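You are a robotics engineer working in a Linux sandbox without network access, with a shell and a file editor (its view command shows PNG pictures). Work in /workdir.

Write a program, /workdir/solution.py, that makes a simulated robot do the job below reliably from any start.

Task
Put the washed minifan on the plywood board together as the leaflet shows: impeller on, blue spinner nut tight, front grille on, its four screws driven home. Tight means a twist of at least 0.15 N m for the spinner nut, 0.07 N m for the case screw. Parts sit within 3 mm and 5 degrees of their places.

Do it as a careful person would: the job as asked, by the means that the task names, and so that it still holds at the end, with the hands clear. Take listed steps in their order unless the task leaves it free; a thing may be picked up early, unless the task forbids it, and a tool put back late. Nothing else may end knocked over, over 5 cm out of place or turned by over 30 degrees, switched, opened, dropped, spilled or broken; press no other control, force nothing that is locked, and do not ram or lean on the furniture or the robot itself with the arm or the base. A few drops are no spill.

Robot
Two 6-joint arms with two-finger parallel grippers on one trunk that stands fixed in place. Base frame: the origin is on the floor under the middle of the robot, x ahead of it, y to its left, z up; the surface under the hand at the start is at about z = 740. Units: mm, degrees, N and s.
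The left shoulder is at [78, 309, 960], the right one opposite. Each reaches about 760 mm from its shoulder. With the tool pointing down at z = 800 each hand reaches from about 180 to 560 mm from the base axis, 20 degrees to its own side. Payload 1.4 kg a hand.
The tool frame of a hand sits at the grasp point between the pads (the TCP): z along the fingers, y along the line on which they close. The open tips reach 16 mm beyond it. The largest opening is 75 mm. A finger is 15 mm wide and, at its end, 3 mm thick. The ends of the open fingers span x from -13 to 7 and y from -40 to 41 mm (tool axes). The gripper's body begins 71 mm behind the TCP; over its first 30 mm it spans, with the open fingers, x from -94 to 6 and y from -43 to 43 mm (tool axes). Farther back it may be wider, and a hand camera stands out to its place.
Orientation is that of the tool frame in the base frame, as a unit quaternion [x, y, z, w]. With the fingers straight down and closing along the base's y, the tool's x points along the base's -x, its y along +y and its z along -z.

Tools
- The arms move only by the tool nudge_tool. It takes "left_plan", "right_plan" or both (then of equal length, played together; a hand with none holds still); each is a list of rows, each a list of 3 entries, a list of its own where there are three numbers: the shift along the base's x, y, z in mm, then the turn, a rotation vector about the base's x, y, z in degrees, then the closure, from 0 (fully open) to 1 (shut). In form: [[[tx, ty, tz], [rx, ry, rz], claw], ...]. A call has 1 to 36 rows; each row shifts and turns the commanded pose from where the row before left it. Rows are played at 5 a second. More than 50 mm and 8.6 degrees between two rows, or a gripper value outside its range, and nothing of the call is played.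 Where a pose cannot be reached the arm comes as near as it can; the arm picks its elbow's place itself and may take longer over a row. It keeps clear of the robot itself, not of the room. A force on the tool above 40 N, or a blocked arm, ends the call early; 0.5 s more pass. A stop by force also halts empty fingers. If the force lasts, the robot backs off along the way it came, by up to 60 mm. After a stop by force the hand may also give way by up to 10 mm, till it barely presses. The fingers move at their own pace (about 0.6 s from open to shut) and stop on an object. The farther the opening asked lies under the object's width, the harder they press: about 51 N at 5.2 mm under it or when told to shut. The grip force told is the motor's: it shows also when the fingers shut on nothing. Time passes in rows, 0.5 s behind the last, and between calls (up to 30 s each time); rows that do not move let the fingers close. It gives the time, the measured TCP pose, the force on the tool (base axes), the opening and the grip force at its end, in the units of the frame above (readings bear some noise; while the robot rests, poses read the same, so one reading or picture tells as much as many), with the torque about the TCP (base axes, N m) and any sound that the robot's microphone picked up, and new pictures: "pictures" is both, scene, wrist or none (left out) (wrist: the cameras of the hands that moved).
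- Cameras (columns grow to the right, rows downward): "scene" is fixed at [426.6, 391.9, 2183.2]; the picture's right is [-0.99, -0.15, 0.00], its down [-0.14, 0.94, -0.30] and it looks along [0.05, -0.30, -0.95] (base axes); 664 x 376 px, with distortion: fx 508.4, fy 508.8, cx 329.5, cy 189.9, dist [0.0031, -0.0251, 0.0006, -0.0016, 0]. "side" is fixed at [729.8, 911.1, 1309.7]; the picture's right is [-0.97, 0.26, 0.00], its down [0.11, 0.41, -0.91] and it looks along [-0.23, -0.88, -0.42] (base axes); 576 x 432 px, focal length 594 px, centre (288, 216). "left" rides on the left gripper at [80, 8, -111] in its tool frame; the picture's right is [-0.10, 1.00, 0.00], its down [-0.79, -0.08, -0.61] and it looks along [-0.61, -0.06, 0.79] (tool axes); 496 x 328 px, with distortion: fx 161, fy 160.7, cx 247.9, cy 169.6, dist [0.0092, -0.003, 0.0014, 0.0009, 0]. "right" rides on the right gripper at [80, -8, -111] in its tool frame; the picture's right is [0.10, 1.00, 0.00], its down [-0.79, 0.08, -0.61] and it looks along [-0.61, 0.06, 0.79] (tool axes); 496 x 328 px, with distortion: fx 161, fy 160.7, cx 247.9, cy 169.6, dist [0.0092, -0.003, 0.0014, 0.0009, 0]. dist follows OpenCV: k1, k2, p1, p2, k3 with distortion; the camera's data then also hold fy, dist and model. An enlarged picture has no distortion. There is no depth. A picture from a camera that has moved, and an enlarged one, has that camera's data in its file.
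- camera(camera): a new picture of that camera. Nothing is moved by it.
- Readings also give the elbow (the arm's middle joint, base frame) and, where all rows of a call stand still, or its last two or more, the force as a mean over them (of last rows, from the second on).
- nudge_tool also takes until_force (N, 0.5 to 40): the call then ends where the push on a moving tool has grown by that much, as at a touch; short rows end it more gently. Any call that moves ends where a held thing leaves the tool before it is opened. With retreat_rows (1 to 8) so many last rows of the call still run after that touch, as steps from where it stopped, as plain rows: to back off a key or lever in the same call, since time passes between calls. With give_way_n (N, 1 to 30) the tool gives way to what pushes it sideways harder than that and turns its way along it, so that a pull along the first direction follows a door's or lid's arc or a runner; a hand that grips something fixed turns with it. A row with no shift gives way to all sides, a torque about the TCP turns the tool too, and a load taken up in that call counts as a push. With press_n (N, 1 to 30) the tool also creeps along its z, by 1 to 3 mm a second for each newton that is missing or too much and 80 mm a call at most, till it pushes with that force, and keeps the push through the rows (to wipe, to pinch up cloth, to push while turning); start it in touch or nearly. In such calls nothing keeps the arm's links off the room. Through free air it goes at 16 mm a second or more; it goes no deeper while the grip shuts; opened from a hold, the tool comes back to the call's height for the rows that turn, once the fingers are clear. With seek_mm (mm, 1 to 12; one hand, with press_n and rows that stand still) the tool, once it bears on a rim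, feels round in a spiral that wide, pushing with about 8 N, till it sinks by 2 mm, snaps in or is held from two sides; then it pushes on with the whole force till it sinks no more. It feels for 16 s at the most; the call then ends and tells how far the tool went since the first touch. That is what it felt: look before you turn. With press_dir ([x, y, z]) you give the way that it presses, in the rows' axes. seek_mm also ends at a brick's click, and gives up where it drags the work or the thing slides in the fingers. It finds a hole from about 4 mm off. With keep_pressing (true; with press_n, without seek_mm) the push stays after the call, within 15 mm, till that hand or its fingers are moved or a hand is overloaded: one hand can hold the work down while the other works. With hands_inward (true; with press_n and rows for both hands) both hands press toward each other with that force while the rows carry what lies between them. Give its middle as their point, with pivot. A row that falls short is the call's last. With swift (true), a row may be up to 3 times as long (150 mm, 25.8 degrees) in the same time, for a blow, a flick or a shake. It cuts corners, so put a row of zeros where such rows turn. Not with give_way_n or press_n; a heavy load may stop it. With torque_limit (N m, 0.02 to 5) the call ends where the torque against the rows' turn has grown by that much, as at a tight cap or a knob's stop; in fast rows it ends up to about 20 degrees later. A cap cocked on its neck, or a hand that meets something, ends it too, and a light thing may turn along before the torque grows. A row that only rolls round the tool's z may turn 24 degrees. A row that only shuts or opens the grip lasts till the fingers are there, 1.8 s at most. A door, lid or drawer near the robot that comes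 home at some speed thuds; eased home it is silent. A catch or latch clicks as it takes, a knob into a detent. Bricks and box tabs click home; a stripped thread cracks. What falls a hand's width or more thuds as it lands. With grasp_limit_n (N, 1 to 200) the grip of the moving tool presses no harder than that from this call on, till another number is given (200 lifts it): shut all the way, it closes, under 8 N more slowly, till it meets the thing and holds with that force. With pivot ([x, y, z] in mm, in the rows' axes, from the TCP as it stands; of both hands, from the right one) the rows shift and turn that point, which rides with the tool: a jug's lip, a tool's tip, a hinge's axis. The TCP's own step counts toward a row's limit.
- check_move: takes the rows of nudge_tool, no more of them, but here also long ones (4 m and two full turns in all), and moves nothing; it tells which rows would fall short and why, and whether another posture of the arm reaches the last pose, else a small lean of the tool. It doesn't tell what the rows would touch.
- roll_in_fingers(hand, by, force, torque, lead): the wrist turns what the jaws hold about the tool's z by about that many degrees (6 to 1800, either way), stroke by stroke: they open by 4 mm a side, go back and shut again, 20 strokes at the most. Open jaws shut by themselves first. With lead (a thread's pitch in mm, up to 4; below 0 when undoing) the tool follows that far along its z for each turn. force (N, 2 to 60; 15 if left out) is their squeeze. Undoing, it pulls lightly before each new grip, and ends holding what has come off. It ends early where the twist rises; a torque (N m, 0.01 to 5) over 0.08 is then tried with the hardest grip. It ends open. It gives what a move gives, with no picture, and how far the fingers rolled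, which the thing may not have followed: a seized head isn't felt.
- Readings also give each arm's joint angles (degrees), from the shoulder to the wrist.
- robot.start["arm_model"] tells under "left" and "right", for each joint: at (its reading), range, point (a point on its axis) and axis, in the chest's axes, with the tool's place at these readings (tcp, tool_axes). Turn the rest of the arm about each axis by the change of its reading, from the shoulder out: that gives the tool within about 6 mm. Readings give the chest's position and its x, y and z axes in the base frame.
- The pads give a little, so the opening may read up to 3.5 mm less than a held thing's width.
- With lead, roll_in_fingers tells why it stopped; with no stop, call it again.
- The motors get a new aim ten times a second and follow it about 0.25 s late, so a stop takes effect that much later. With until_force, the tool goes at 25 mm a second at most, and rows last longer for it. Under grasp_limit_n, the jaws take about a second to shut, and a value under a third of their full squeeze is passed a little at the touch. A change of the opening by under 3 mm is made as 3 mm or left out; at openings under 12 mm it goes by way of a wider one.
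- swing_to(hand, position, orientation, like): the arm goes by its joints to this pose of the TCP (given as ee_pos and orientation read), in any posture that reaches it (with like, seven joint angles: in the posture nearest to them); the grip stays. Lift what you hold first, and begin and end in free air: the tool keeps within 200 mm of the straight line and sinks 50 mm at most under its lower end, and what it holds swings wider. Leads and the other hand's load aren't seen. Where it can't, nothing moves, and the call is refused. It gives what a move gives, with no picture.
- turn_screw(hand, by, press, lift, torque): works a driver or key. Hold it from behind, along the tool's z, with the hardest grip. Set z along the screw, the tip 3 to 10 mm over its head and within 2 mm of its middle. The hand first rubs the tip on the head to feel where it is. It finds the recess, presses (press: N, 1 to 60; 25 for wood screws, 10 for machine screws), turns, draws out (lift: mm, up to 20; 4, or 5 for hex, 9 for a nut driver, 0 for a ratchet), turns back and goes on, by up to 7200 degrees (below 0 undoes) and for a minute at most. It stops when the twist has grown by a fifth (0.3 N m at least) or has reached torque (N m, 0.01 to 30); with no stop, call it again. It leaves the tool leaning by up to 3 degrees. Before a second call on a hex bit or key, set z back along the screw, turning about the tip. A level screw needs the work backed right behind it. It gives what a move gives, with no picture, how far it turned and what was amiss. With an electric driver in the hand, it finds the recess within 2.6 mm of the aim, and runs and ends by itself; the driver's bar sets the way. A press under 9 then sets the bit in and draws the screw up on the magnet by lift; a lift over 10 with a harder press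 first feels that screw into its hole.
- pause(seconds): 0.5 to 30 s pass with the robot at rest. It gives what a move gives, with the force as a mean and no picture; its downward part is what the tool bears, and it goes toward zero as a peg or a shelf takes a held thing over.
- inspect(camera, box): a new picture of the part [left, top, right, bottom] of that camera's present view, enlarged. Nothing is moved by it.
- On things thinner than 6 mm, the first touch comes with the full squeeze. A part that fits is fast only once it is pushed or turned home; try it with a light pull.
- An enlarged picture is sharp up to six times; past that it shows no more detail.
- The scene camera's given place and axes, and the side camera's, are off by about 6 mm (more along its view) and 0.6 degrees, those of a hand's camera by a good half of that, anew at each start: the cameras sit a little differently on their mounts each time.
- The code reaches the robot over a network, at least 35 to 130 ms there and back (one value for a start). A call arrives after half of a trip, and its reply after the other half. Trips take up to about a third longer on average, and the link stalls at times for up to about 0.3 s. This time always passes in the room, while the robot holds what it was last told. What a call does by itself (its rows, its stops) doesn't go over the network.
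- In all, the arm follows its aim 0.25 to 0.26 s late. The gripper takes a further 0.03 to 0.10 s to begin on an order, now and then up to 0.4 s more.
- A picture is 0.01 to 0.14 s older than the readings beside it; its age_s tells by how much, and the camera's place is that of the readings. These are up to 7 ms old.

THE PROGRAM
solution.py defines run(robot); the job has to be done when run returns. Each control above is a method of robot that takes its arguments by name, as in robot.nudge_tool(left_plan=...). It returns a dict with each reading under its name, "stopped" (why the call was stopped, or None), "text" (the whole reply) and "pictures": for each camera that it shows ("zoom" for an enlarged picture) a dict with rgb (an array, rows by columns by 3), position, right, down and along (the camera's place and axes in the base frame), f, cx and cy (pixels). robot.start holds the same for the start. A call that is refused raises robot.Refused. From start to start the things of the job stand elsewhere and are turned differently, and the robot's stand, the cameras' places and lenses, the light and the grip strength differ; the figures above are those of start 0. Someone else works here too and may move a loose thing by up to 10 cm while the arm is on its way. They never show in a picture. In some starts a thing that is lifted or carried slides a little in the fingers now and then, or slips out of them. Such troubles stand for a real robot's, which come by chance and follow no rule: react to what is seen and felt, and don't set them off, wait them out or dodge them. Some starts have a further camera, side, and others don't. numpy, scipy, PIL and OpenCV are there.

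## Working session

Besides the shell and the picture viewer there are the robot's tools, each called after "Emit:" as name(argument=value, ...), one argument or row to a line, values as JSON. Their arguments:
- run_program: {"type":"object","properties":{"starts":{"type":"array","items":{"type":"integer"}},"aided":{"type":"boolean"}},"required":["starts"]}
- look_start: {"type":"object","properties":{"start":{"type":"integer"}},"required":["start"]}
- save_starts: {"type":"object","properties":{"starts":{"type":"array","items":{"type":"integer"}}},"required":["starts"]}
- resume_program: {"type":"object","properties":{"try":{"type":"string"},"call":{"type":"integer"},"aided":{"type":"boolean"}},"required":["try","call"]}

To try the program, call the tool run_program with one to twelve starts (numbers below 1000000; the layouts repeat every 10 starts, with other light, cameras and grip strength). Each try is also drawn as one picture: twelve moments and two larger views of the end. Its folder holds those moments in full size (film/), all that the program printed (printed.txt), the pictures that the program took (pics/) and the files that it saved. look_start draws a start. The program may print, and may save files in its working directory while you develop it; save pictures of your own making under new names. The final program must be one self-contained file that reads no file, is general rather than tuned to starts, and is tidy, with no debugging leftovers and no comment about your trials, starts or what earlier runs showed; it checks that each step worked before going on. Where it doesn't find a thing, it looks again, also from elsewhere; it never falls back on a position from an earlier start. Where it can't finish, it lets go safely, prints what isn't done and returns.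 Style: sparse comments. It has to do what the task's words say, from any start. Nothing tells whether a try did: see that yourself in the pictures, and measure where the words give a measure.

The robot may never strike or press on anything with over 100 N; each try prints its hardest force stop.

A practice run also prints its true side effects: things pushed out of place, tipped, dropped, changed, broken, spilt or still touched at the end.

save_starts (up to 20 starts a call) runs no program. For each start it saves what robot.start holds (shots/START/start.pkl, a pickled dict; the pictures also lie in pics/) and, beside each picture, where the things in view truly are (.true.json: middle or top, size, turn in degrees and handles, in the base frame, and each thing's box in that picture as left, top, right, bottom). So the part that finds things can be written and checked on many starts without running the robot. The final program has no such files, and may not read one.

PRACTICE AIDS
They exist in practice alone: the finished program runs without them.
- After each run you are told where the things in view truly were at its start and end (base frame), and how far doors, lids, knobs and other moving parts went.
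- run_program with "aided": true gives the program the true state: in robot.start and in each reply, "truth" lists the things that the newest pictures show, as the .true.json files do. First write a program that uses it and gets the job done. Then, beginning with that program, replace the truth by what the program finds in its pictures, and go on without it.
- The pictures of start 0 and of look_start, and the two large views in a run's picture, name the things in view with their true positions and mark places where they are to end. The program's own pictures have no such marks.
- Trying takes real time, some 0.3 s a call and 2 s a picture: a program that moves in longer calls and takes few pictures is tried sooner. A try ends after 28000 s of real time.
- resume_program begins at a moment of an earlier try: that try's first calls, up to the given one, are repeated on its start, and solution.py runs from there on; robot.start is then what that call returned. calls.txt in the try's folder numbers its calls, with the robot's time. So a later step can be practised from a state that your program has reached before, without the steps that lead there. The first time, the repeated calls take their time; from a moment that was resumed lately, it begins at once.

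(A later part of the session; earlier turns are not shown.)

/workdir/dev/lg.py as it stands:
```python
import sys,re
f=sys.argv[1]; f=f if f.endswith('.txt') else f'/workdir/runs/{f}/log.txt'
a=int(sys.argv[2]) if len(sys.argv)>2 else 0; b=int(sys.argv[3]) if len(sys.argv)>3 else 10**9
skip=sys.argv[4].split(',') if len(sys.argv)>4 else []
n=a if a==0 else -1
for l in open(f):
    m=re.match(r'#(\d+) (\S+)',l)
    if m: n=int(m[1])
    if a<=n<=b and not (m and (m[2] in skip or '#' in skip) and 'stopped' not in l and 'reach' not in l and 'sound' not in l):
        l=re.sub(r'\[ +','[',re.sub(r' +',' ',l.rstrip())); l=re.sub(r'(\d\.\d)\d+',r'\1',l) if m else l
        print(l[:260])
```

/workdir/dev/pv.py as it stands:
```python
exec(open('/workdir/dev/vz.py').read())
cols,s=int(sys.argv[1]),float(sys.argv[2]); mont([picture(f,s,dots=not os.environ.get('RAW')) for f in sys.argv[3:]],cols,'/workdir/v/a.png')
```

```bash
cd /workdir; python3 dev/pv.py 2 1.4 runs/025_start7/f022_cage.pkl runs/025_start7/f013_cage.pkl runs/025_start0/f022_cage.pkl runs/025_start0/f024_impeller.pkl; python3 dev/lg.py 025_start7 0 47 settle,travel | cut -c1-200
```

```text
 f001_cage score 0.43 n 387 off [20.86 5.71 -33.54 -0.7 5.81 7.51] 1.0s
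 f002_cage score 0.39 n 387 off [26.67 4. -43.79 1.99 6.5 -18.81] 1.3s
 f003_cage score 0.50 n 387 off [55.1 -5.23 -60.41 3.53 4.87 16.02] 1.3s
 f004_cage score 0.85 n 372 off [-5.66 2.28 -20.85 0.05 3.47 -10.77] 1.1s
 f005_cage score 0.61 n 369 off [-3.57 4.98 -21.07 1.8 2.97 -15.07] 0.9s
 f006_cage score 0.86 n 373 off [-0.83 6.08 -20.85 3.36 0.89 19.21] 0.6s
 f007_open_fingers score 0.91 n 113 off [-1.12 3.18 1.57 -0.25 -0.03 0.32] 0.5s
 f008_cage score 0.90 n 352 off [5.52 0.44 1.79 -0.69 -0.04 0.17] 3.5s
 f009_cage score 0.82 n 362 off [-0.42 -0.01 -0.5 0.37 -0.06 0.13] 3.0s
 f010_cage score 0.87 n 380 off [0.26 0.93 -0.51 -0.04 0.01 -0.12] 2.8s
board [587.87 -7.87 840.98] -101.88412119757334 [-0.13 0.36 -0.04 -3.25 -2.22 -0.08 0.46 0.89 2.22] ([581.0, -10.0, 780.0], -101.0)
way [60. -70. 0.]
 f011_holders score 0.76 n 110 off [2.75 0.17 -1.56 0.24 -0.21 -0.1 ] 0.3s
 f012_holders score 0.87 n 102 off [1.31 -0.31 -1.03 0.3 -0.24 -0.03] 0.6s
#21 grip_peg t33.1 r at [176.2 -127.3 -66.6] err [0.6 0.3 -0.2] [-0.0 -0.0 0.1 ] F [-0.4 -0.3 1.4] M [-0.0, 0.0, 0.0] gap 38.0 0.0
#22 grip_peg t34.0 r at [176.4 -127.2 -66.8 ] err [0.6 0.1 -0.3] [-0.0 0.0 0.1] F [-0.5 -0.5 0.4] M [-0.0, -0.0, 0.0] gap 17.6 56.1
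#23 slide_board t38.0 r at [220.2 -174.2 -66.1] err [26.0 11.1 -0.7] [2.4 -5.9 -0.4 ] F [8.1 5.9 -5.6] M [-0.2, -0.0, -0.1] gap 17.6 55.9
#24 slide_board t40.4 r at [234.8 -193.0 -66.3] err [30.5 11.9 -0.3] [2.6 -6.6 -0.2] F [9.1 6.1 -3. ] M [-0.2, -0.0, -0.1] gap 17.6 56.1
#25 relax t41.3 r at [232.7 -191.3 -66.4] err [2.1 1.7 -0.2] [0.1 -0.3 0.0] F [-4.1 -0.6 10. ] M [-0.1, -0.2, -0.0] gap 17.6 55.8
#26 slide_board t42.3 r at [233.5 -192.8 -67.6] err [0.5 1.2 -1.3] [0.1 -0. 0.1] F [-1.5 -0.1 4.6] M [-0.0, -0.0, 0.0] gap 38.4 0.0
#27 slide_board t43.9 r at [232.8 -192.0 -20.7] err [0.9 0.5 -3.0] [-0.0 0.1 -0.0] F [-0.2 -0.4 -1.7] M [0.0, -0.0, 0.0] gap 38.4 0.1
 f013_cage score 0.87 n 346 off [-3.31 -1.24 -0.72 -0.08 -0.23 1.12] 1.2s
again [0. -10. 0.] [518.89 -53.44 841.01] -103.08824947225429 ([512.0, -54.0, 780.0], -103.0)
 f014_open_fingers score 0.79 n 109 off [5.98 1.03 -3.58 -0.23 -0.21 0.1 ] 0.1s
 f015_cage score 0.83 n 354 off [2.13 -0.75 -1. 1.42 1.16 -1.92] 1.7s
 f016_cage score 0.89 n 357 off [-2.56 0.91 0.84 -0.37 0.26 0.14] 0.6s
 f017_cage score 0.83 n 377 off [-1.68 2.29 0.07 -0.11 -0.13 0.32] 0.7s
board [517.31 -56.33 840.98] -103.23535930722554 [0.05 0.76 0.65 -1.35 -0.97 -2.26 -0.2 -0.03 1.61]
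CHECKPOINT ready 43
```

View /workdir/v/a.png

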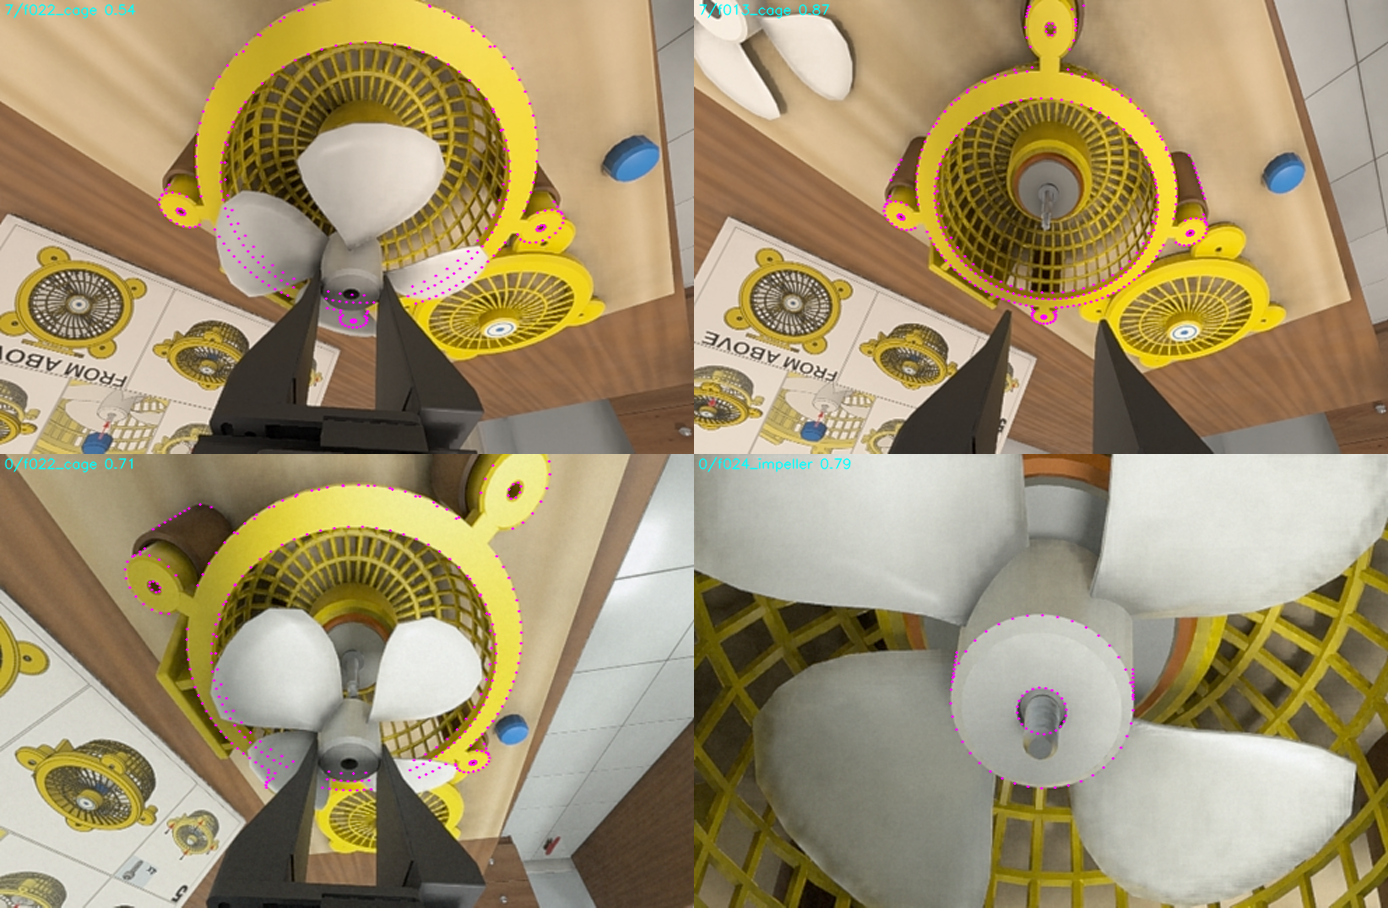

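```bash
cd /workdir; python3 dev/lg.py 025_start9 74 200 travel | cut -c1-200
```

```text
CHECKPOINT imp 76
 f026_nut score 0.68 n 88 off [4.12 0.75 3.03 -0.27 0.59 0. ] 0.1s
 f027_nut score 0.81 n 90 off [0.32 0.79 -2.04 0.34 -0.45 -0. ] 0.1s
#86 take t133.4 l at [-130.2 -148.1 -63.7] err [0.5 2.3 0.0] [-0.1 0.0 -0.1] F [0.1 -1. 0.2] M [0.0, 0.0, 0.0] gap 52.1 0.1
#87 settle t134.1 l at [-128.2 -147.3 -63.3] err [0.9 0.2 0.4] [-0.1 -0.1 -0.2] F [-0.9 0.4 0.5] M [-0.0, 0.0, -0.0] gap 52.1 0.0
#88 settle t134.9 l at [-126.9 -148.5 -65.0] err [-0.4 -0.8 -1.1] [0.2 0.0 0.2] F [0.3 0.9 0. ] M [0.0, -0.0, -0.0] gap 52.1 0.0
#89 settle t135.6 l at [-128.5 -149.1 -65. ] err [-0.7 0.9 -1.1] [0.3 0.0 0.2] F [1.3 -0.7 -1.3] M [0.0, 0.0, -0.0] gap 52.1 0.1
#90 settle t136.4 l at [-127.4 -147.9 -63.6] err [0.2 -0.4 0.1] [-0.1 -0.0 -0.0] F [1.1 -1.6 -0.5] M [0.0, 0.0, 0.0] gap 52.1 0.0
 f028_nut score 0.77 n 80 off [-0.39 0.8 0.41 0.09 0.1 -0. ] 0.1s
#92 take t138.1 l at [-127.2 -147.0 -63.1] err [1.0 -0.8 0.6] [-0.2 -0.0 -0.0] F [-1.8 2.6 2.1] M [0.0, 0.0, 0.0] gap 26.2 32.0
#93 take t139.8 l at [-127.7 -147.5 -38.8] err [-0.2 0.5 -0.8] [-0.3 -0.2 0.0] F [0.1 -0.6 -1.8] M [-0.0, 0.0, -0.0] gap 26.2 31.6
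 f029_nut score 0.75 n 54 off [-0.58 -0.31 -0.35 0.44 -0.11 -0. ] 0.1s
 f030_cage score 0.74 n 298 off [-0.31 -1.65 0.16 -0.2 0.11 -0.01] 0.3s
#97 settle t147.8 l at [0.5 -5.8 26.7] err [0.0 0.7 0.6] [0.0 0.1 0.1] F [2.6 -2.3 0.4] M [0.0, 0.0, -0.0] gap 26.2 31.9
#98 settle t148.5 l at [1.8 -4.2 24.7] err [0.8 -0.5 -1.0] [0.0 0.1 0.1] F [-4.2 4.7 0.1] M [-0.0, -0.0, -0.0] gap 26.2 32.4
#99 settle t149.3 l at [1.0 -6.6 24.8] err [-0.0 -0.0 -1.8] [-0.2 -0.2 0.1] F [1.3 -1.3 -0.7] M [-0.0, 0.0, -0.0] gap 26.2 31.4
#100 settle t150.1 l at [0.2 -6.6 27.2] err [-0.0 0.7 0.5] [0.0 -0.0 -0.3] F [-3.5 3. -0.6] M [0.0, -0.0, -0.0] gap 26.2 32.0
#101 settle t150.8 l at [1.7 -4.7 27.6] err [0.8 -0.5 1.5] [-0.1 -0.1 -0.0] F [-3. 3.8 0.4] M [-0.0, -0.0, 0.0] gap 26.2 31.8
#102 set_on t152.8 l at [2.0 -1.9 22.2] err [3.0 -1.2 8. ] [0.1 -1.0 0.2] F [0.7 -0.9 5.7] M [0.0, 0.0, -0.0] gap 26.2 32.2
#103 set_on t154.3 l at [1.2 -4.4 34.5] err [0.6 0.1 0.9 ] [0.4 -0.0 0.1] F [-0.3 0.4 -1.3] M [0.0, -0.0, 0.0] gap 26.2 32.1
 f031_nut score 0.79 n 54 off [-0.23 -0.22 -0.11 -0.19 -0.02 0. ] 0.1s
 f032_cage score 0.75 n 299 off [-0.39 0.93 0.28 -0.1 -0.08 0.09] 0.3s
#106 settle t155.6 l at [2.5 -6.5 26.2] err [-0.8 -0.1 -0.1] [0.3 0.1 0.0] F [2.8 -3.1 0.9] M [0.0, 0.0, 0.0] gap 26.2 31.5
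#107 settle t156.4 l at [1.9 -6.5 26.2] err [-0.3 0.1 -0.5] [0.0 -0.0 0.0] F [0. -0.9 0.1] M [0.0, 0.0, 0.0] gap 26.2 32.1
#108 set_on t158.3 l at [3.0 -3. 22.5] err [2.9 -1.6 7.0] [-0.5 -0.9 -0.2 ] F [-2.5 1.9 4.8] M [0.0, 0.0, -0.0] gap 26.2 31.9
#109 set_on t159.9 l at [2.0 -5.5 34.3] err [0.8 -0.3 -0.6] [-0.2 -0.0 -0.2] F [-3.6 3.6 -0.6] M [-0.0, -0.0, 0.0] gap 26.2 31.6
 f033_nut score 0.78 n 53 off [-0.14 -0.18 -0. -0.15 0.12 -0. ] 0.1s
 f034_cage score 0.75 n 303 off [-2.27 -0.03 0.45 -0.04 0.06 0.23] 0.2s
#112 settle t161.1 l at [-0.3 -5.7 28.5] err [-0.3 -0.1 1.3] [-0.3 -0.1 -0.0] F [-3.6 3.1 0.6] M [-0.0, -0.0, 0.0] gap 26.2 32.4
#113 settle t161.9 l at [-0.1 -4.2 27.3] err [0.4 -0.0 0.6] [-0.2 0.3 -0.1] F [-1.9 2.5 -0.7] M [-0.0, -0.0, 0.0] gap 26.2 31.7
#114 settle t162.6 l at [0.6 -3.7 26.6] err [0.5 -0.7 0.2] [0.0 0.1 -0.0] F [-1.4 2. -0.8] M [-0.0, -0.0, -0.0] gap 26.2 31.5
#115 settle t163.4 l at [-1.1 -6.0 24.1] err [-0.5 0.7 -2.8] [0.4 -0.2 0.2] F [1.7 -1.4 0.7] M [-0.0, 0.0, 0.0] gap 26.2 32.0
#116 settle t164.2 l at [-0.5 -4.6 26.8] err [0.2 0.3 0.1] [0.0 0.1 -0.0] F [3.8 -4.6 -0.1] M [0.0, -0.0, 0.0] gap 26.2 31.6
#117 set_on t166.1 l at [0.8 -2.1 22.4] err [2.4 -1.4 7.2] [-0.2 -0.9 0.0] F [-1.1 0.4 3.9] M [0.0, 0.1, -0.0] gap 26.2 31.9
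#118 set_on t167.7 l at [0.8 -5.1 35.3] err [0.8 -0.5 0.7] [0.1 -0.2 0.0] F [-1.2 1.5 -1.2] M [0.0, -0.0, 0.0] gap 26.2 31.2
 f035_nut score 0.74 n 53 off [0.33 0.27 0.07 0.35 -0.33 -0. ] 0.1s
 f036_cage score 0.75 n 296 off [1.44 -0.75 -0.19 -0.06 0.01 -0.08] 0.2s
#121 settle t169.1 l at [3.3 -8.4 26.7] err [-0.2 1.0 0.8] [0.0 0.4 0.0] F [1.9 -1.3 0.8] M [0.0, 0.0, 0.0] gap 26.2 31.9
#122 settle t169.8 l at [5.0 -8.7 25.3] err [-0.5 -0.7 -0.7] [-0.0 0.0 -0.1 ] F [-2.3 3.3 -1.1] M [-0.0, 0.0, -0.0] gap 26.2 31.1
#123 settle t170.6 l at [4.1 -8.8 25.7] err [-0.3 0.0 -0.4] [-0.0 0.0 -0.1 ] F [2.6 -4.9 0.7] M [-0.0, -0.0, -0.0] gap 26.2 31.8
#124 set_on t172.6 l at [1.4 -8.4 21.1] err [0.8 2.3 6.2] [0.3 -0.8 0.2] F [-1.8 -0.2 6. ] M [-0.0, -0.0, 0.0] gap 26.2 31.5
#125 set_on t174.1 l at [3.8 -5.6 35.3] err [1.4 -0.6 1.0] [-0.2 -0.6 0.1] F [-2.3 1.4 -0.2] M [0.0, 0.0, 0.0] gap 26.2 31.7
```

```bash
cd /workdir; python3 dev/lg.py 025_start5 70 125 travel | cut -c1-220
```

```text
CHECKPOINT imp 71
 f031_nut score 0.74 n 88 off [-3.28 0.68 1. 0.18 -0.57 -0. ] 0.2s
 f032_nut score 0.72 n 90 off [-1.19 1.31 -0.71 0.41 0.3 -0. ] 0.1s
#81 take t131.3 l at [-120.8 -148.1 -64.2] err [-0.4 -0.1 0.5] [0.0 0.3 0.2] F [-0.7 0.1 0.7] M [-0.0, 0.0, 0.0] gap 52.1 0.0
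 f033_nut score 0.71 n 79 off [-0.3 -0.58 -0.59 0.02 0.17 -0. ] 0.1s
#83 take t133.2 l at [-121.2 -147.7 -65.0] err [0.1 -0.2 -0.2] [0.0 0.3 0.2] F [0. -0.7 0.6] M [0.0, 0.0, 0.0] gap 26.4 31.9
#84 take t134.8 l at [-120.5 -147.8 -41.5] err [-0.5 -0.3 -1.5] [0.0 0.1 -0.0] F [0.5 0.3 -1.4] M [-0.0, -0.0, -0.0] gap 26.4 32.0
 f034_nut score 0.68 n 56 off [0.02 0.15 0.82 -0.44 0.1 -0. ] 0.1s
 f035_cage score 0.69 n 284 off [1.87 -1.06 1.97 0.15 0.04 -0.05] 0.3s
#88 settle t141.7 l at [8.4 -7.2 26.2] err [-0.3 0.1 -1.8] [0.0 0.2 -0. ] F [1.1 -0.4 -1.5] M [0.0, 0.0, -0.0] gap 26.4 31.6
#89 settle t142.4 l at [8.1 -6.2 29.8] err [0.5 -0.4 1.6] [-0.1 -0.1 -0.0] F [4.8 -4.2 0.2] M [-0.0, 0.0, -0.0] gap 26.4 31.8
#90 settle t143.2 l at [8.0 -7.1 28.1] err [-0.0 0.3 -0.0] [-0.0 0.0 -0.0] F [4.5 -5.3 -0.1] M [0.0, 0.0, 0.0] gap 26.4 31.7
#91 set_on t145.2 l at [7.5 -6.4 20.1] err [0.7 0.1 3.4] [-0.0 -0.3 0.0] F [-0.5 2. 1.5] M [0.0, 0.0, -0.0] gap 26.4 31.6
#92 run_nut_down t148.2 l at [-0.3 -7.2 23.5] err [0.1 -1.3 4.6] [-0.3 -0.5 0.5] F [3.4 -1.8 1.3] M [-0.0, 0.0, 0.0] gap 26.4 31.2
#93 run_nut_down t149.6 l at [-0.2 -7.4 22.5] err [-0.0 -1.2 3.6] [-0.3 -0.4 0.6] F [0.1 -0.2 -0.8] M [-0.0, 0.0, 0.0] gap 38.4 0.1
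#94 run_nut_down t151.4 l at [8.3 -7.8 20.1] err [-0.7 0.7 1.6] [0.0 -0.0 -0.0] F [-3.7 4.8 0.2] M [-0.0, 0.0, -0.0] gap 38.4 0.1
#95 run_nut_down t153.2 l at [7.8 -7.0 19.9] err [0.1 0.4 1.4] [-0.0 -0.4 0.3] F [-3.5 4.1 -0.6] M [-0.0, -0.0, 0.0] gap 0.0 40.9
#96 run_nut_down t156.2 l at [0.4 -8.0 20.6 ] err [-0.9 -1.3 2.0] [-0.3 -0.1 0.3] F [-2.8 0.8 0.1] M [-0.0, 0.0, -0.0] gap 0.0 40.7
#97 run_nut_down t158.1 l at [0.3 -8.0 21.4] err [-0.8 -1.2 2.8] [-0.3 -0.2 0.3] F [-0.3 -0.6 0.7] M [0.0, 0.0, 0.0] gap 37.9 0.1
#98 run_nut_down t160.0 l at [8.4 -7.4 20.2] err [-0.5 0.3 1.9] [-0.1 -0.6 0.0] F [-2.2 3.2 0.5] M [-0.0, 0.0, -0.0] gap 37.9 0.1
#99 run_nut_down t161.8 l at [8.3 -7.7 18.1] err [-0.6 0.6 -0.0] [-0.0 -0.3 0.3] F [-1.3 2. -0.1] M [0.0, -0.0, -0.0] gap 0.0 31.3
#100 run_nut_down t164.8 l at [-0.8 -7.5 22.0] err [0.3 -0.8 3.6] [-0.2 -0.3 0.4] F [-0.9 -0.2 1.2] M [0.0, -0.0, 0.0] gap 0.0 31.8
#101 run_nut_down t165.8 l at [0.5 -8.7 19.4 ] err [-1.4 -0.8 1.0] [-0.2 -0.0 0.4] F [-3.4 2. -0.3] M [0.0, -0.0, 0.0] gap 37.9 0.1
#102 run_nut_down t167.7 l at [9.1 -7.6 19.1] err [-1.1 0.0 1.1] [-0.0 -0.4 0.0] F [-4.1 4.7 0. ] M [-0.0, 0.0, -0.0] gap 37.9 0.1
#103 run_nut_down t169.5 l at [9.1 -8.2 17.1] err [-1.5 0.4 -0.7] [0.1 -0.3 0.3] F [1.4 -1.5 -0.2] M [0.0, 0.0, -0.0] gap 0.0 0.1
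#104 run_nut_down t172.6 l at [0.4 -9.2 18.6] err [-1.7 -0.3 0.5] [-0.2 -0.0 0.4] F [4.3 -2.8 -0.9] M [-0.0, -0.0, 0.0] gap 0.0 0.1
#105 run_nut_down t173.9 l at [11.2 -20.3 15.3] err [-17.2 0.8 -2.1] [0.0 3.9 0.0] F [-3.2 2. 2.7] M [-0.0, -0.0, 0.0] gap 37.7 0.0
#106 run_nut_down t175.9 l at [9.8 -8.5 18.8] err [-2.2 0.2 1.1] [0. -0.4 0.2 ] F [-4.3 4.9 -0.1] M [-0.0, 0.0, -0.0] gap 37.9 0.1
#107 run_nut_down t177.9 l at [9.3 -7.7 18.6] err [-1.3 -0.0 0.9] [-0.1 -0.4 0.2] F [-3.4 4.3 -0.2] M [-0.0, 0.0, -0.0] gap 0.0 0.0
#108 run_nut_down t180.9 l at [-0.3 -7.9 20.8 ] err [-0.3 -0.8 2.8] [-0.3 -0.5 0.5] F [-4.7 2.6 -0.2] M [0.0, -0.0, 0.0] gap 0.0 0.0
#109 run_nut_down t182.3 l at [-0.0 -7.7 20.2 ] err [-0.3 -1.2 2.3] [-0.2 -0.1 0.5] F [-1.2 1.3 0.7] M [0.0, 0.0, -0.0] gap 37.9 0.2
#110 run_nut_down t184.1 l at [9.7 -7.9 18.0] err [-1.8 -0.1 0.6] [0.2 -0.1 0.1] F [-3.7 4.9 -0.2] M [-0.0, 0.0, -0.0] gap 37.9 0.1
#111 run_nut_down t185.8 l at [9.5 -8.3 16.9] err [-1.9 0.2 -0.4] [0.3 -0.3 0.3] F [0.4 0.9 -0.5] M [-0.0, -0.0, 0.0] gap 0.0 31.5
#112 run_nut_down t188.8 l at [0.0 -7.8 20.9] err [-0.5 -1.1 3.3] [-0.2 -0.4 0.6] F [-1.4 0.9 1.4] M [0.0, -0.0, 0.0] gap 0.0 31.6
#113 run_nut_down t189.8 l at [2.7 -9.4 18.2] err [-3.6 -1.7 0.6] [-0.4 0.1 0.5] F [0.7 -0.4 -0.2] M [0.0, 0.0, 0.0] gap 37.9 0.0
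#114 run_nut_down t191.7 l at [9.8 -8.0 17.6] err [-1.9 -0.1 0.4] [-0.1 -0.4 0.3] F [-4.4 5.6 -0.3] M [-0.0, -0.0, 0.0] gap 37.9 0.0
#115 run_nut_down t193.7 l at [10.0 -7.9 18.0] err [-2.0 -0.3 0.8] [-0.0 -0.4 0.4] F [-0.6 0.6 0.9] M [0.0, 0.0, -0.0] gap 0.0 0.1
#116 run_nut_down t196.7 l at [0.1 -7.9 20.3] err [-0.6 -1.2 2.9] [-0.4 -0.2 0.4] F [-1.5 -0.8 1.2] M [0.0, -0.0, 0.0] gap 0.0 0.0
#117 run_nut_down t197.7 l at [3.3 -10.3 17.9] err [-4.6 -1.5 0.6] [-0.4 0.6 0.4] F [-0.2 -1.6 1. ] M [0.0, 0.0, 0.0] gap 37.9 0.1
#118 run_nut_down t199.4 l at [9.7 -8.6 17.1] err [-2.2 0.3 0.2] [0.2 -0.1 0.0] F [-3.9 4.7 0.4] M [-0.0, 0.0, -0.0] gap 37.9 0.0
#119 run_nut_down t201.4 l at [10. -8.3 15.3] err [-2.2 -0.0 -1.6] [0.0 -0.4 0.3] F [-2.1 2.9 -0.1] M [0.0, -0.0, -0.0] gap 0.0 0.0
#120 run_nut_down t204.5 l at [1.2 -9.8 17.0] err [-2.7 -0.4 -0.0] [-0.4 -0.0 0.4 ] F [-3.9 2.6 -0.4] M [-0.0, 0.0, 0.0] gap 0.0 0.0
#121 run_nut_down t206.3 l at [12.1 -18.8 16.2] err [-16.9 -0.9 -0.4] [-0.7 3.7 0.0] F [-3.5 0.5 3.7] M [-0.0, -0.1, 0.0] gap 37.7 0.0
#122 run_nut_down t208.3 l at [10.9 -8.0 16.7] err [-2.7 -0.8 0.0] [0. -0.4 0.2 ] F [-3.2 4.2 0.4] M [0.0, 0.0, -0.0] gap 37.9 0.0
#123 run_nut_down t210.1 l at [10.1 -7.8 16.7] err [-2.0 -0.5 0.0] [-0.1 -0.4 0.2] F [4.4 -3.9 -0.1] M [0.0, -0.0, 0.0] gap 0.0 32.1
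#124 run_nut_down t213.3 l at [0.9 -9.1 16.6] err [-2.0 -0.8 -0.1] [-0.0 0.0 0.5] F [-5.1 2.6 0.5] M [-0.0, 0.0, 0.0] gap 0.0 31.9
#125 run_nut_down t215.1 l at [2.6 -8.7 18.1] err [-3.0 -2.2 1.2] [-0.4 0.2 0.4] F [1.2 -0.8 -0.2] M [-0.0, 0.0, 0.0] gap 37.9 0.0
```

```bash
cd /workdir; python3 dev/lg.py 025_start1 84 118 travel | cut -c1-220; grep "^#10[45] " runs/025_start5/log.txt
```

```text
#84 take t133.5 l at [-103.2 -154.8 -62.9] err [0.8 -0.8 0.6] [0.0 0.1 -0.1] F [-0.4 0.6 0.9] M [0.0, 0.0, 0.0] gap 52.1 0.1
#85 settle t134.3 l at [-103.1 -156.3 -64.1] err [-0.1 0.2 -0.6] [0.2 0.1 -0.1] F [-2.7 1.5 0.9] M [-0.0, -0.0, -0.0] gap 52.1 0.0
 f027_nut score 0.72 n 84 off [-0.17 -0.55 -0.78 0.09 0.37 0. ] 0.1s
#87 take t136.4 l at [-104.1 -155.8 -63.8] err [0.9 0.5 -0.2] [-0.3 -0.0 -0.1] F [-0.2 0.8 -0.3] M [0.0, -0.0, 0.0] gap 26.2 32.5
#88 take t138.0 l at [-103.9 -156.5 -40.7] err [-0.5 0.4 -1.9] [0.1 0.1 0.0] F [0. -0.3 -2.2] M [-0.0, -0.0, -0.0] gap 26.2 32.1
 f028_nut score 0.70 n 55 off [1.23 0.3 0.6 0.33 0.52 0. ] 0.1s
 f029_cage score 0.70 n 274 off [0.62 -1.08 0.88 -0.07 -0.15 0.07] 0.2s
#92 settle t144.9 l at [5.2 -3.8 24.7] err [0.0 -0.0 -2.3] [0.3 0.2 0.0] F [-2.6 2.8 -0.9] M [0.0, -0.0, -0.0] gap 26.2 32.2
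#93 settle t145.7 l at [4.9 -3.8 26.9] err [0.2 0.1 -0.1] [-0.2 -0.0 0.0] F [5.5 -4.6 0.5] M [0.0, 0.0, -0.0] gap 26.2 32.1
#94 set_on t147.8 l at [3.5 -2.5 22.3] err [2.2 0.2 6.8] [-0.3 -0.7 0.0] F [0.4 -1.9 7.3] M [-0.0, 0.0, -0.0] gap 26.2 32.4
#95 set_on t149.2 l at [3.6 -3.6 35.7 ] err [1.3 0.8 0.6] [0.0 -0.3 0.0] F [0. 0.4 -0.6] M [0.0, -0.0, 0.0] gap 26.2 32.3
 f030_nut score 0.68 n 54 off [0.19 -0.01 -0.08 0.03 0.32 -0. ] 0.1s
 f031_cage score 0.69 n 277 off [-0.35 -0.92 1.1 -0.07 0. 0.16] 0.3s
#98 settle t150.8 l at [5.5 -5.3 26.9] err [-0.9 0.4 -0.3] [-0.0 0.2 -0.1] F [2.4 -2.8 -1.1] M [0.0, 0.0, -0.0] gap 26.2 32.0
#99 settle t151.6 l at [5.2 -3.6 28.6] err [0.4 -0.6 1.3] [-0.0 -0.1 0.0] F [-2.2 2.3 0. ] M [0.0, 0.0, 0.0] gap 26.2 33.0
#100 settle t152.5 l at [5.5 -4.4 26.0] err [-0.3 -0.2 -1.2] [0.1 0.1 -0.0] F [3.7 -3. -0.1] M [0.0, -0.0, -0.0] gap 26.2 32.2
#101 settle t153.3 l at [5.1 -4.2 26.4] err [0.0 -0.1 -0.8] [-0.0 -0.0 0.0] F [0.1 -0.4 -0.7] M [-0.0, 0.0, 0.0] gap 26.2 32.6
#102 set_on t155.4 l at [3.4 -3.5 21.8] err [1.8 0.5 6.1] [-0.2 -1.1 0.4] F [1.6 -2.3 6.8] M [0.0, 0.0, -0.0] gap 26.2 32.1
#103 set_on t156.8 l at [4.6 -4.1 37.4] err [0.5 0.2 2.1] [-0.3 -0.6 0.3] F [-4.1 3.6 -0.6] M [0.0, -0.0, 0.0] gap 26.2 32.5
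 f032_nut score 0.68 n 55 off [0.36 -0.15 -0.08 -0.77 0.36 -0. ] 0.1s
 f033_cage score 0.68 n 277 off [-0.09 -0.7 0.09 -0.06 -0.01 0.12] 0.2s
#106 settle t158.7 l at [6.0 -3.4 25.5] err [-0.3 -0.9 -0.7] [-0.1 0.4 0.0] F [2.3 -2.8 -0.2] M [0.0, 0.0, -0.0] gap 26.2 31.8
#107 settle t159.6 l at [5.5 -4.6 24.0] err [-0.7 0.2 -2.2] [-0.1 0.3 0.0] F [2.9 -3.2 1.4] M [-0.0, 0.0, 0.0] gap 26.2 32.0
#108 settle t160.4 l at [4.7 -2.6 28.4] err [1.1 -0.6 2.1] [0.0 -0.2 0.0] F [-2.9 4. -0.2] M [-0.0, 0.0, 0.0] gap 26.2 32.2
#109 settle t161.3 l at [4.6 -5.3 23.6] err [-0.6 1.3 -2.6] [0.3 0.2 0.0] F [-2.8 2.4 -0.5] M [-0.0, -0.0, 0.0] gap 26.2 32.3
#110 settle t162.1 l at [5.5 -3.9 27.2] err [-0.3 -0.2 0.9] [-0.0 -0.1 0.0] F [-0.1 1.5 -0.9] M [0.0, -0.0, -0.0] gap 26.2 32.2
#111 set_on t164.2 l at [4.0 -2.6 22.1] err [1.6 -0.1 7.4] [0.0 -1. 0.2] F [1. -3.2 6.5] M [0.0, 0.0, 0.0] gap 26.2 32.0
#112 set_on t165.6 l at [5.7 -4.7 36.4] err [0.4 0.4 2.1] [0.1 -0.5 0.0] F [-0.2 -0.1 -0.5] M [-0.0, -0.0, 0.0] gap 26.2 32.0
 f034_nut score 0.68 n 55 off [-0.08 0.06 -0.02 0.37 0.63 -0. ] 0.1s
 f035_cage score 0.69 n 279 off [1.85 -0.1 0.96 0.02 -0. 0.09] 0.2s
#115 settle t167.1 l at [9.2 -6.3 26.4] err [-0.7 0.8 -0.6] [-0.1 0.5 -0.0] F [3.4 -3.4 0.3] M [0.0, 0.0, 0.0] gap 26.2 32.2
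#116 settle t167.9 l at [10.0 -4.8 26.5] err [-0.3 -0.7 -0.5] [-0.2 -0.0 -0.0] F [2.3 -0.7 -0.4] M [0.0, 0.0, 0.0] gap 26.2 32.1
#117 settle t168.8 l at [9.6 -4.9 26.5] err [-0.1 -0.4 -0.5] [-0.2 -0.0 -0.0] F [2.2 -2. 0.9] M [0.0, 0.0, 0.0] gap 26.2 32.2
#118 settle t169.6 l at [9.4 -3.4 30.1] err [0.9 -1.3 3.0] [0.1 -0.1 0.0] F [-2.4 2.3 -1.1] M [-0.0, 0.0, 0.0] gap 26.2 32.2
#104 run_nut_down t172.6 l at [ 0.4  -9.28 18.61] err [-1.79 -0.35  0.52] [-0.23 -0.01  0.47] F [ 4.3 -2.8 -0.9] M [-0.01, -0.04, 0.01] gap 0.0 0.1  
#105 run_nut_down t173.9 l at [ 11.21 -20.37  15.36] err [-17.29   0.85  -2.18] [0.04 3.99 0.05] F [-3.2  2.   2.7] M [-0.02, -0.05, 0.0] gap 37.7 0.0  
```

```bash
cd /workdir; python3 dev/pv.py 3 0.95 runs/025_start5/f03[345]_*.pkl runs/025_start9/f0{28,29,30}_*.pkl $(ls runs/025_start1/f0{27,28,29}_*.pkl)
```

```text
(no output)
```

View /workdir/v/a.png

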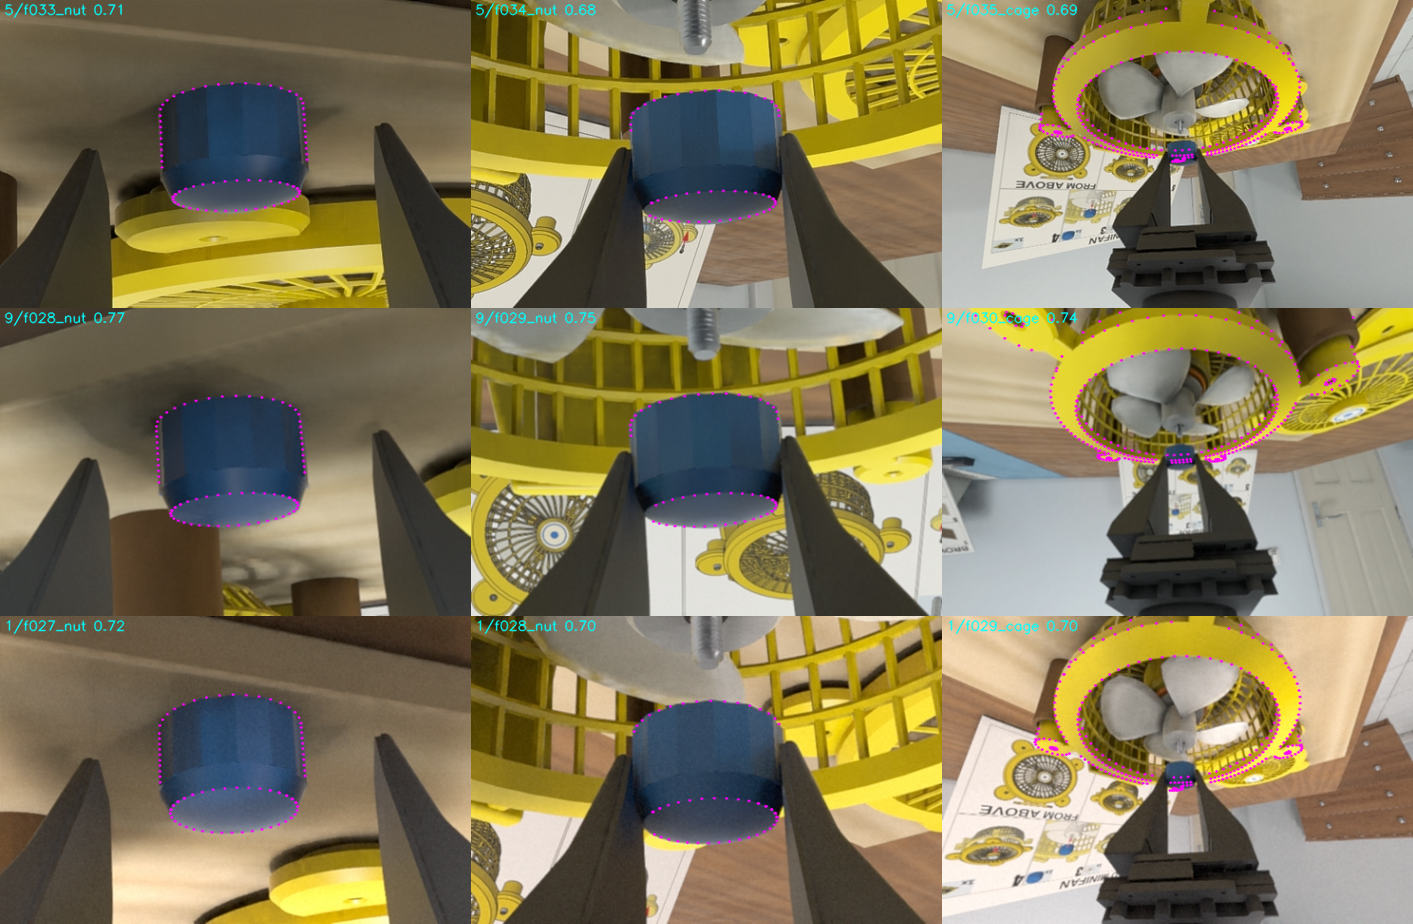

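```bash
cd /workdir; python3 dev/lg.py 025_start1 119 135 travel | cut -c1-220;  python3 dev/lg.py 025_start1 212 258 travel,settle | cut -c1-220; ls runs/*/f*_nut.pkl | cut -d/ -f2 | uniq -c
```

```text
#119 settle t170.6 l at [9.9 -6.5 23.8] err [-1.4 0.5 -3.2] [0.4 0.2 0.0] F [3.3 -2.3 0.5] M [0.0, 0.0, 0.0] gap 26.2 32.5
#120 set_on t172.7 l at [8.5 -6. 16.5] err [-0.0 1.0 0.9] [0.4 -0.2 -0.1] F [-3.1 2.3 1.8] M [0.0, -0.0, -0.0] gap 26.2 32.9
#121 run_nut_down t175.7 l at [-3.6 -6.8 15.5] err [0.2 0.6 0.4] [-0.1 -0.3 0.0] F [-5.7 2.1 -0.1] M [-0.0, -0.1, 0.0] gap 26.2 32.7
#122 run_nut_down t177.2 l at [-3.3 -6.8 16.2] err [0.0 0.4 1.1] [-0.1 -0.5 0.0] F [0.3 -0.5 0. ] M [0.0, -0.0, -0.0] gap 38.1 0.0
#123 run_nut_down t179.1 l at [8. -5.1 15.0] err [-0.5 0.6 0.2] [-0.0 -0.1 -0.2] F [2. -2.9 -0.8] M [0.0, 0.0, 0.0] gap 38.1 0.0
#124 run_nut_down t180.5 l at [8.1 -5.4 13.9] err [-0.8 0.7 -0.8] [0.0 -0.0 -0.1] F [-0.5 1. 0.1] M [-0.0, -0.0, 0.0] gap 26.9 32.6
#125 run_nut_down t183.6 l at [-3.7 -8.0 13.2] err [-0.4 1.6 -1.5] [0.4 -0.0 0.4] F [-1.6 0.3 0.9] M [0.0, -0.1, 0.0] gap 26.9 33.0
#126 run_nut_down t184.6 l at [-4.0 -8.1 13.6] err [-0.2 1.8 -1.1] [0.1 -0.1 0.1] F [1.3 -1.5 -0.3] M [0.0, 0.0, 0.0] gap 38.1 0.0
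#127 run_nut_down t186.5 l at [9.1 -4.9 14.6] err [-1.2 -0.3 0.0] [-0.0 -0.1 -0.2] F [-4. 4.2 -0.2] M [-0.0, -0.0, -0.0] gap 38.1 0.0
#128 run_nut_down t187.7 l at [8.4 -6.0 13.2] err [-1.4 0.9 -1.3] [0.0 -0.0 -0.2] F [-1.6 1.6 0. ] M [-0.1, -0.1, -0.0] gap 26.2 30.2
#129 run_nut_down t190.8 l at [-2.8 -8.1 12.4] err [-1.1 1.0 -2.1] [0.0 0.0 0.3] F [-4.8 2.6 0.5] M [-0.1, -0.0, 0.0] gap 26.2 30.4
#130 run_nut_down t191.8 l at [-3.2 -6.9 14.7] err [-0.0 0.4 0.1] [0.1 -0.1 0.0] F [-2.8 0. -0.5] M [-0.0, 0.0, 0.0] gap 38.1 0.0
#131 run_nut_down t193.7 l at [8.8 -5.1 14.9] err [-1.1 0.0 0.6] [0.0 -0.0 -0.2] F [-4.5 4.3 0.1] M [-0.0, -0.0, -0.0] gap 38.1 0.0
#132 run_nut_down t194.9 l at [8.2 -5.9 12.8] err [-1.2 1.0 -1.4] [0.3 0.1 -0.2] F [-2.4 3.2 0.3] M [-0.0, -0.0, 0.0] gap 26.9 33.3
#133 run_nut_down t198.0 l at [-3.2 -7.8 12.1] err [-0.6 1.0 -2.1] [0.2 -0.5 0.1] F [-4. 2.1 0.1] M [-0.0, -0.0, 0.1] gap 26.9 33.2
#134 run_nut_down t199.0 l at [-2.9 -8.4 12.9] err [-1.3 1.3 -1.3] [0.0 -0.5 0.2] F [2.2 -1.3 -0.2] M [0.0, 0.0, 0.0] gap 38.1 0.1
#135 run_nut_down t200.9 l at [8.4 -5.1 15.0] err [-0.8 0.2 0.9] [-0.0 -0.1 -0.1] F [-0.5 0.2 -0.2] M [0.0, -0.0, -0.0] gap 38.1 0.0
#212 run_nut_down t343.1 l at [11.4 -7.6 13.2] err [-4.7 0.0 1.1] [-0.1 -0.1 -0.2 ] F [1.7 -3.5 1.9] M [0.1, 0.0, -0.0] gap 26.2 30.2
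#213 run_nut_down t347.0 l at [-1.7 -9.8 11.9] err [-3.1 1.5 -0.1] [0.3 -0.3 0.4] F [-3.4 3.8 0.1] M [-0.0, -0.0, 0.0] gap 26.2 30.5
#214 run_nut_down t348.0 l at [-1.7 -10.1 12.3] err [-3.3 1.7 0.2] [0.1 -0.2 0.3 ] F [-2.9 1.6 -0.2] M [0.0, -0.0, 0.0] gap 38.1 0.0
#215 run_nut_down t349.9 l at [11.4 -9.2 13.0] err [-5.7 1.2 0.9] [-0.1 0.0 -0.3] F [0.3 -1.2 -1. ] M [0.0, -0.0, -0.0] gap 38.1 0.1
#216 run_nut_down t351.1 l at [12.8 -8.7 12.0] err [-6.5 -0.0 -0.0] [-0.1 0.2 -0.3] F [-1.3 1.4 -0.3] M [0.0, -0.0, 0.0] gap 26.9 31.2
#217 run_nut_down t352.9 l at [9.2 -10.7 12.5] err [0. 0. 0.] [-0. -0. 0.] F [-2. 1.6 -2.1] M [0.0, -0.0, -0.0] gap 26.9 31.6 stopped in row 4 (left hand): the torque grew by the amount asked; the commanded pose is now t
#218 run_nut_down t354.2 l at [6.3 -10.3 11.9] err [-3.0 2.1 -0.2] [0.2 0.8 1.4] F [-4. 2.3 2.1] M [-0.0, -0.0, 0.1] gap 26.9 31.5
#219 run_nut_down t355.4 l at [5.3 -9.8 11.9] err [-2.2 1.7 -0.3 ] [0.2 0.6 1.5] F [-2.1 0.8 2.8] M [0.0, 0.0, 0.2] gap 26.9 30.3
#220 run_nut_down t357.2 l at [3.9 -9.4 12.1] err [-1.1 1.8 -0.0] [0.2 0.3 1.0] F [-1.1 0. 2.1] M [-0.0, 0.0, 0.0] gap 26.2 33.3
#221 run_nut_down t358.4 l at [3.2 -9.0 11.8] err [-0.7 1.3 -0.3] [0.3 0.4 2. ] F [-1.2 -0.2 2.3] M [0.0, -0.1, 0.1] gap 26.2 32.3
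#222 run_nut_down t359.7 l at [2.2 -9.1 11.8] err [-0.4 1.5 -0.3 ] [0.1 0.5 2.0] F [0.1 -1.6 0.1] M [0.0, -0.1, 0.2] gap 26.2 32.9
#223 run_nut_down t360.9 l at [1.6 -9.5 11.8] err [-0.7 1.7 -0.3] [0.0 0.8 2.4 ] F [-1.9 -1.1 0.1] M [0.0, -0.0, 0.2] gap 26.2 32.9
#224 run_nut_down t362.1 l at [1.1 -9.6 11.6] err [-0.8 1.5 -0.5] [0.2 1.0 2.5] F [-3.8 2.2 0.8] M [-0.0, -0.1, 0.3] gap 26.2 33.2
#225 relax t363.0 l at [1.0 -9.8 11.4] err [-0.1 0.3 -0.2] [-0.0 -0.0 0.3] F [-4.5 3. 0.6] M [-0.0, -0.3, -0.0] gap 26.2 33.2
#226 let_go t364.5 l at [1.4 -9.7 11.8] err [-0.3 -0.1 0.2] [-0.0 0.0 0.2] F [-0.2 -0.7 0.1] M [-0.0, 0.0, -0.0] gap 51.4 0.0
#227 let_go t366.3 l at [0.8 -9.4 56.1] err [0.8 0.4 -0.7] [0.0 0.0 0.2] F [2. -2.3 -1.1] M [0.0, -0.0, 0.0] gap 51.4 0.1
 f036_cage score 0.87 n 338 off [1.32 -0.1 -1.09 -0.01 0.01 -0.64] 0.5s
 f037_nut score 0.84 n 90 off [0.11 -2.6 3.76 0.51 0.17 -0. ] 0.1s
nut sits [0.11 -2.6 3.76 0.51 0.17 -0. ]
 TRUE fan impeller [517.0, -43.0, 815.0] -118.0 0 [800.0, 830.0]
 TRUE spinner nut [517.0, -43.0, 839.0] 64.0 0 [830.0, 849.0]
CHECKPOINT nut 231
 f038_grille score 0.70 n 346 off [9.25 0.07 0.49 0.32 0.17 -7.57] 0.2s
 f039_grille score 0.86 n 346 off [7.97 -4.44 0.56 0.38 -0.01 -9.98] 0.2s
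 f040_grille score 0.71 n 350 off [4.69 -7.8 0.62 0.4 -0.25 -12.39] 0.2s
 f041_grille score 0.82 n 249 off [-0.59 -0.51 1.36 -0.13 -0.24 0.24] 0.1s
#241 take t380.1 l at [-248.3 -6.6 -43.5] err [-0.7 0.4 0.5] [-0.1 0.2 0.0] F [0.5 -0.4 -0.2] M [0.0, 0.0, 0.0] gap 65.8 0.1
 f042_grille score 0.72 n 225 off [-0.33 -0.73 0.66 -0.09 -0.05 -0.1 ] 0.1s
#244 take t383.1 l at [-248.8 -5.2 -44.8] err [0.5 -0.2 -0.7] [-0.2 -0.1 -0.0] F [-3.4 0.9 -0.1] M [-0.0, -0.0, 0.0] gap 40.9 34.0
#245 take t384.7 l at [-247.3 -7.1 -26.2] err [-2.2 0.3 -6.4] [0.2 0.7 0.0] F [-1.9 0.2 -1.3] M [0.0, -0.0, 0.0] gap 40.9 34.0
 f043_grille score 0.63 n 232 off [-0.13 0.01 0.04 0.09 -0.04 0.13] 0.1s
 f044_cage score 0.29 n 272 off [-0.39 -0.47 0.9 0.37 -0.06 -0.03] 0.2s
#251 set_on t393.5 l at [2.8 -4.9 34.8] err [0.9 -0.1 2.1] [-0.0 -0.0 0.0] F [-1.2 0.8 2.7] M [0.0, 0.0, -0.0] gap 40.9 34.1
#252 relax t394.4 l at [2.6 -4.8 35.5] err [0.3 0.1 0.7] [0. 0. 0.] F [-2.7 1.5 -0.1] M [0.0, 0.0, 0.0] gap 40.9 34.4
#253 let_go t395.4 l at [2.3 -2.5 35.9] err [2. -1.4 1.1] [-0.3 -0.6 0.3] F [0.3 -0.4 0.1] M [0.0, 0.0, -0.0] gap 65.8 0.0
#254 let_go t397.5 l at [1.4 0.5 80.0] err [2.8 -1.4 -0.8] [-0.8 -0.6 0.2] F [-1.6 0. -0.7] M [-0.0, -0.0, -0.0] gap 65.8 0.0
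 f045_grille score 0.83 n 350 off [-0.83 1.41 -0.34 0.09 0.04 -0.31] 0.3s
grille [-0.83 1.41 -0.34 0.09 0.04 -0.31]
 TRUE front grille [518.0, -44.0, 854.0] -138.0 0 [834.0, 873.0]
 TRUE motor cage [523.0, -50.0, 797.0] -138.0 0 [754.0, 841.0]
CHECKPOINT grille 258
      3 017_start0
      3 017_start2
      3 017_start3
     11 018_start2
      8 025_start1
      4 025_start5
      7 025_start9
```

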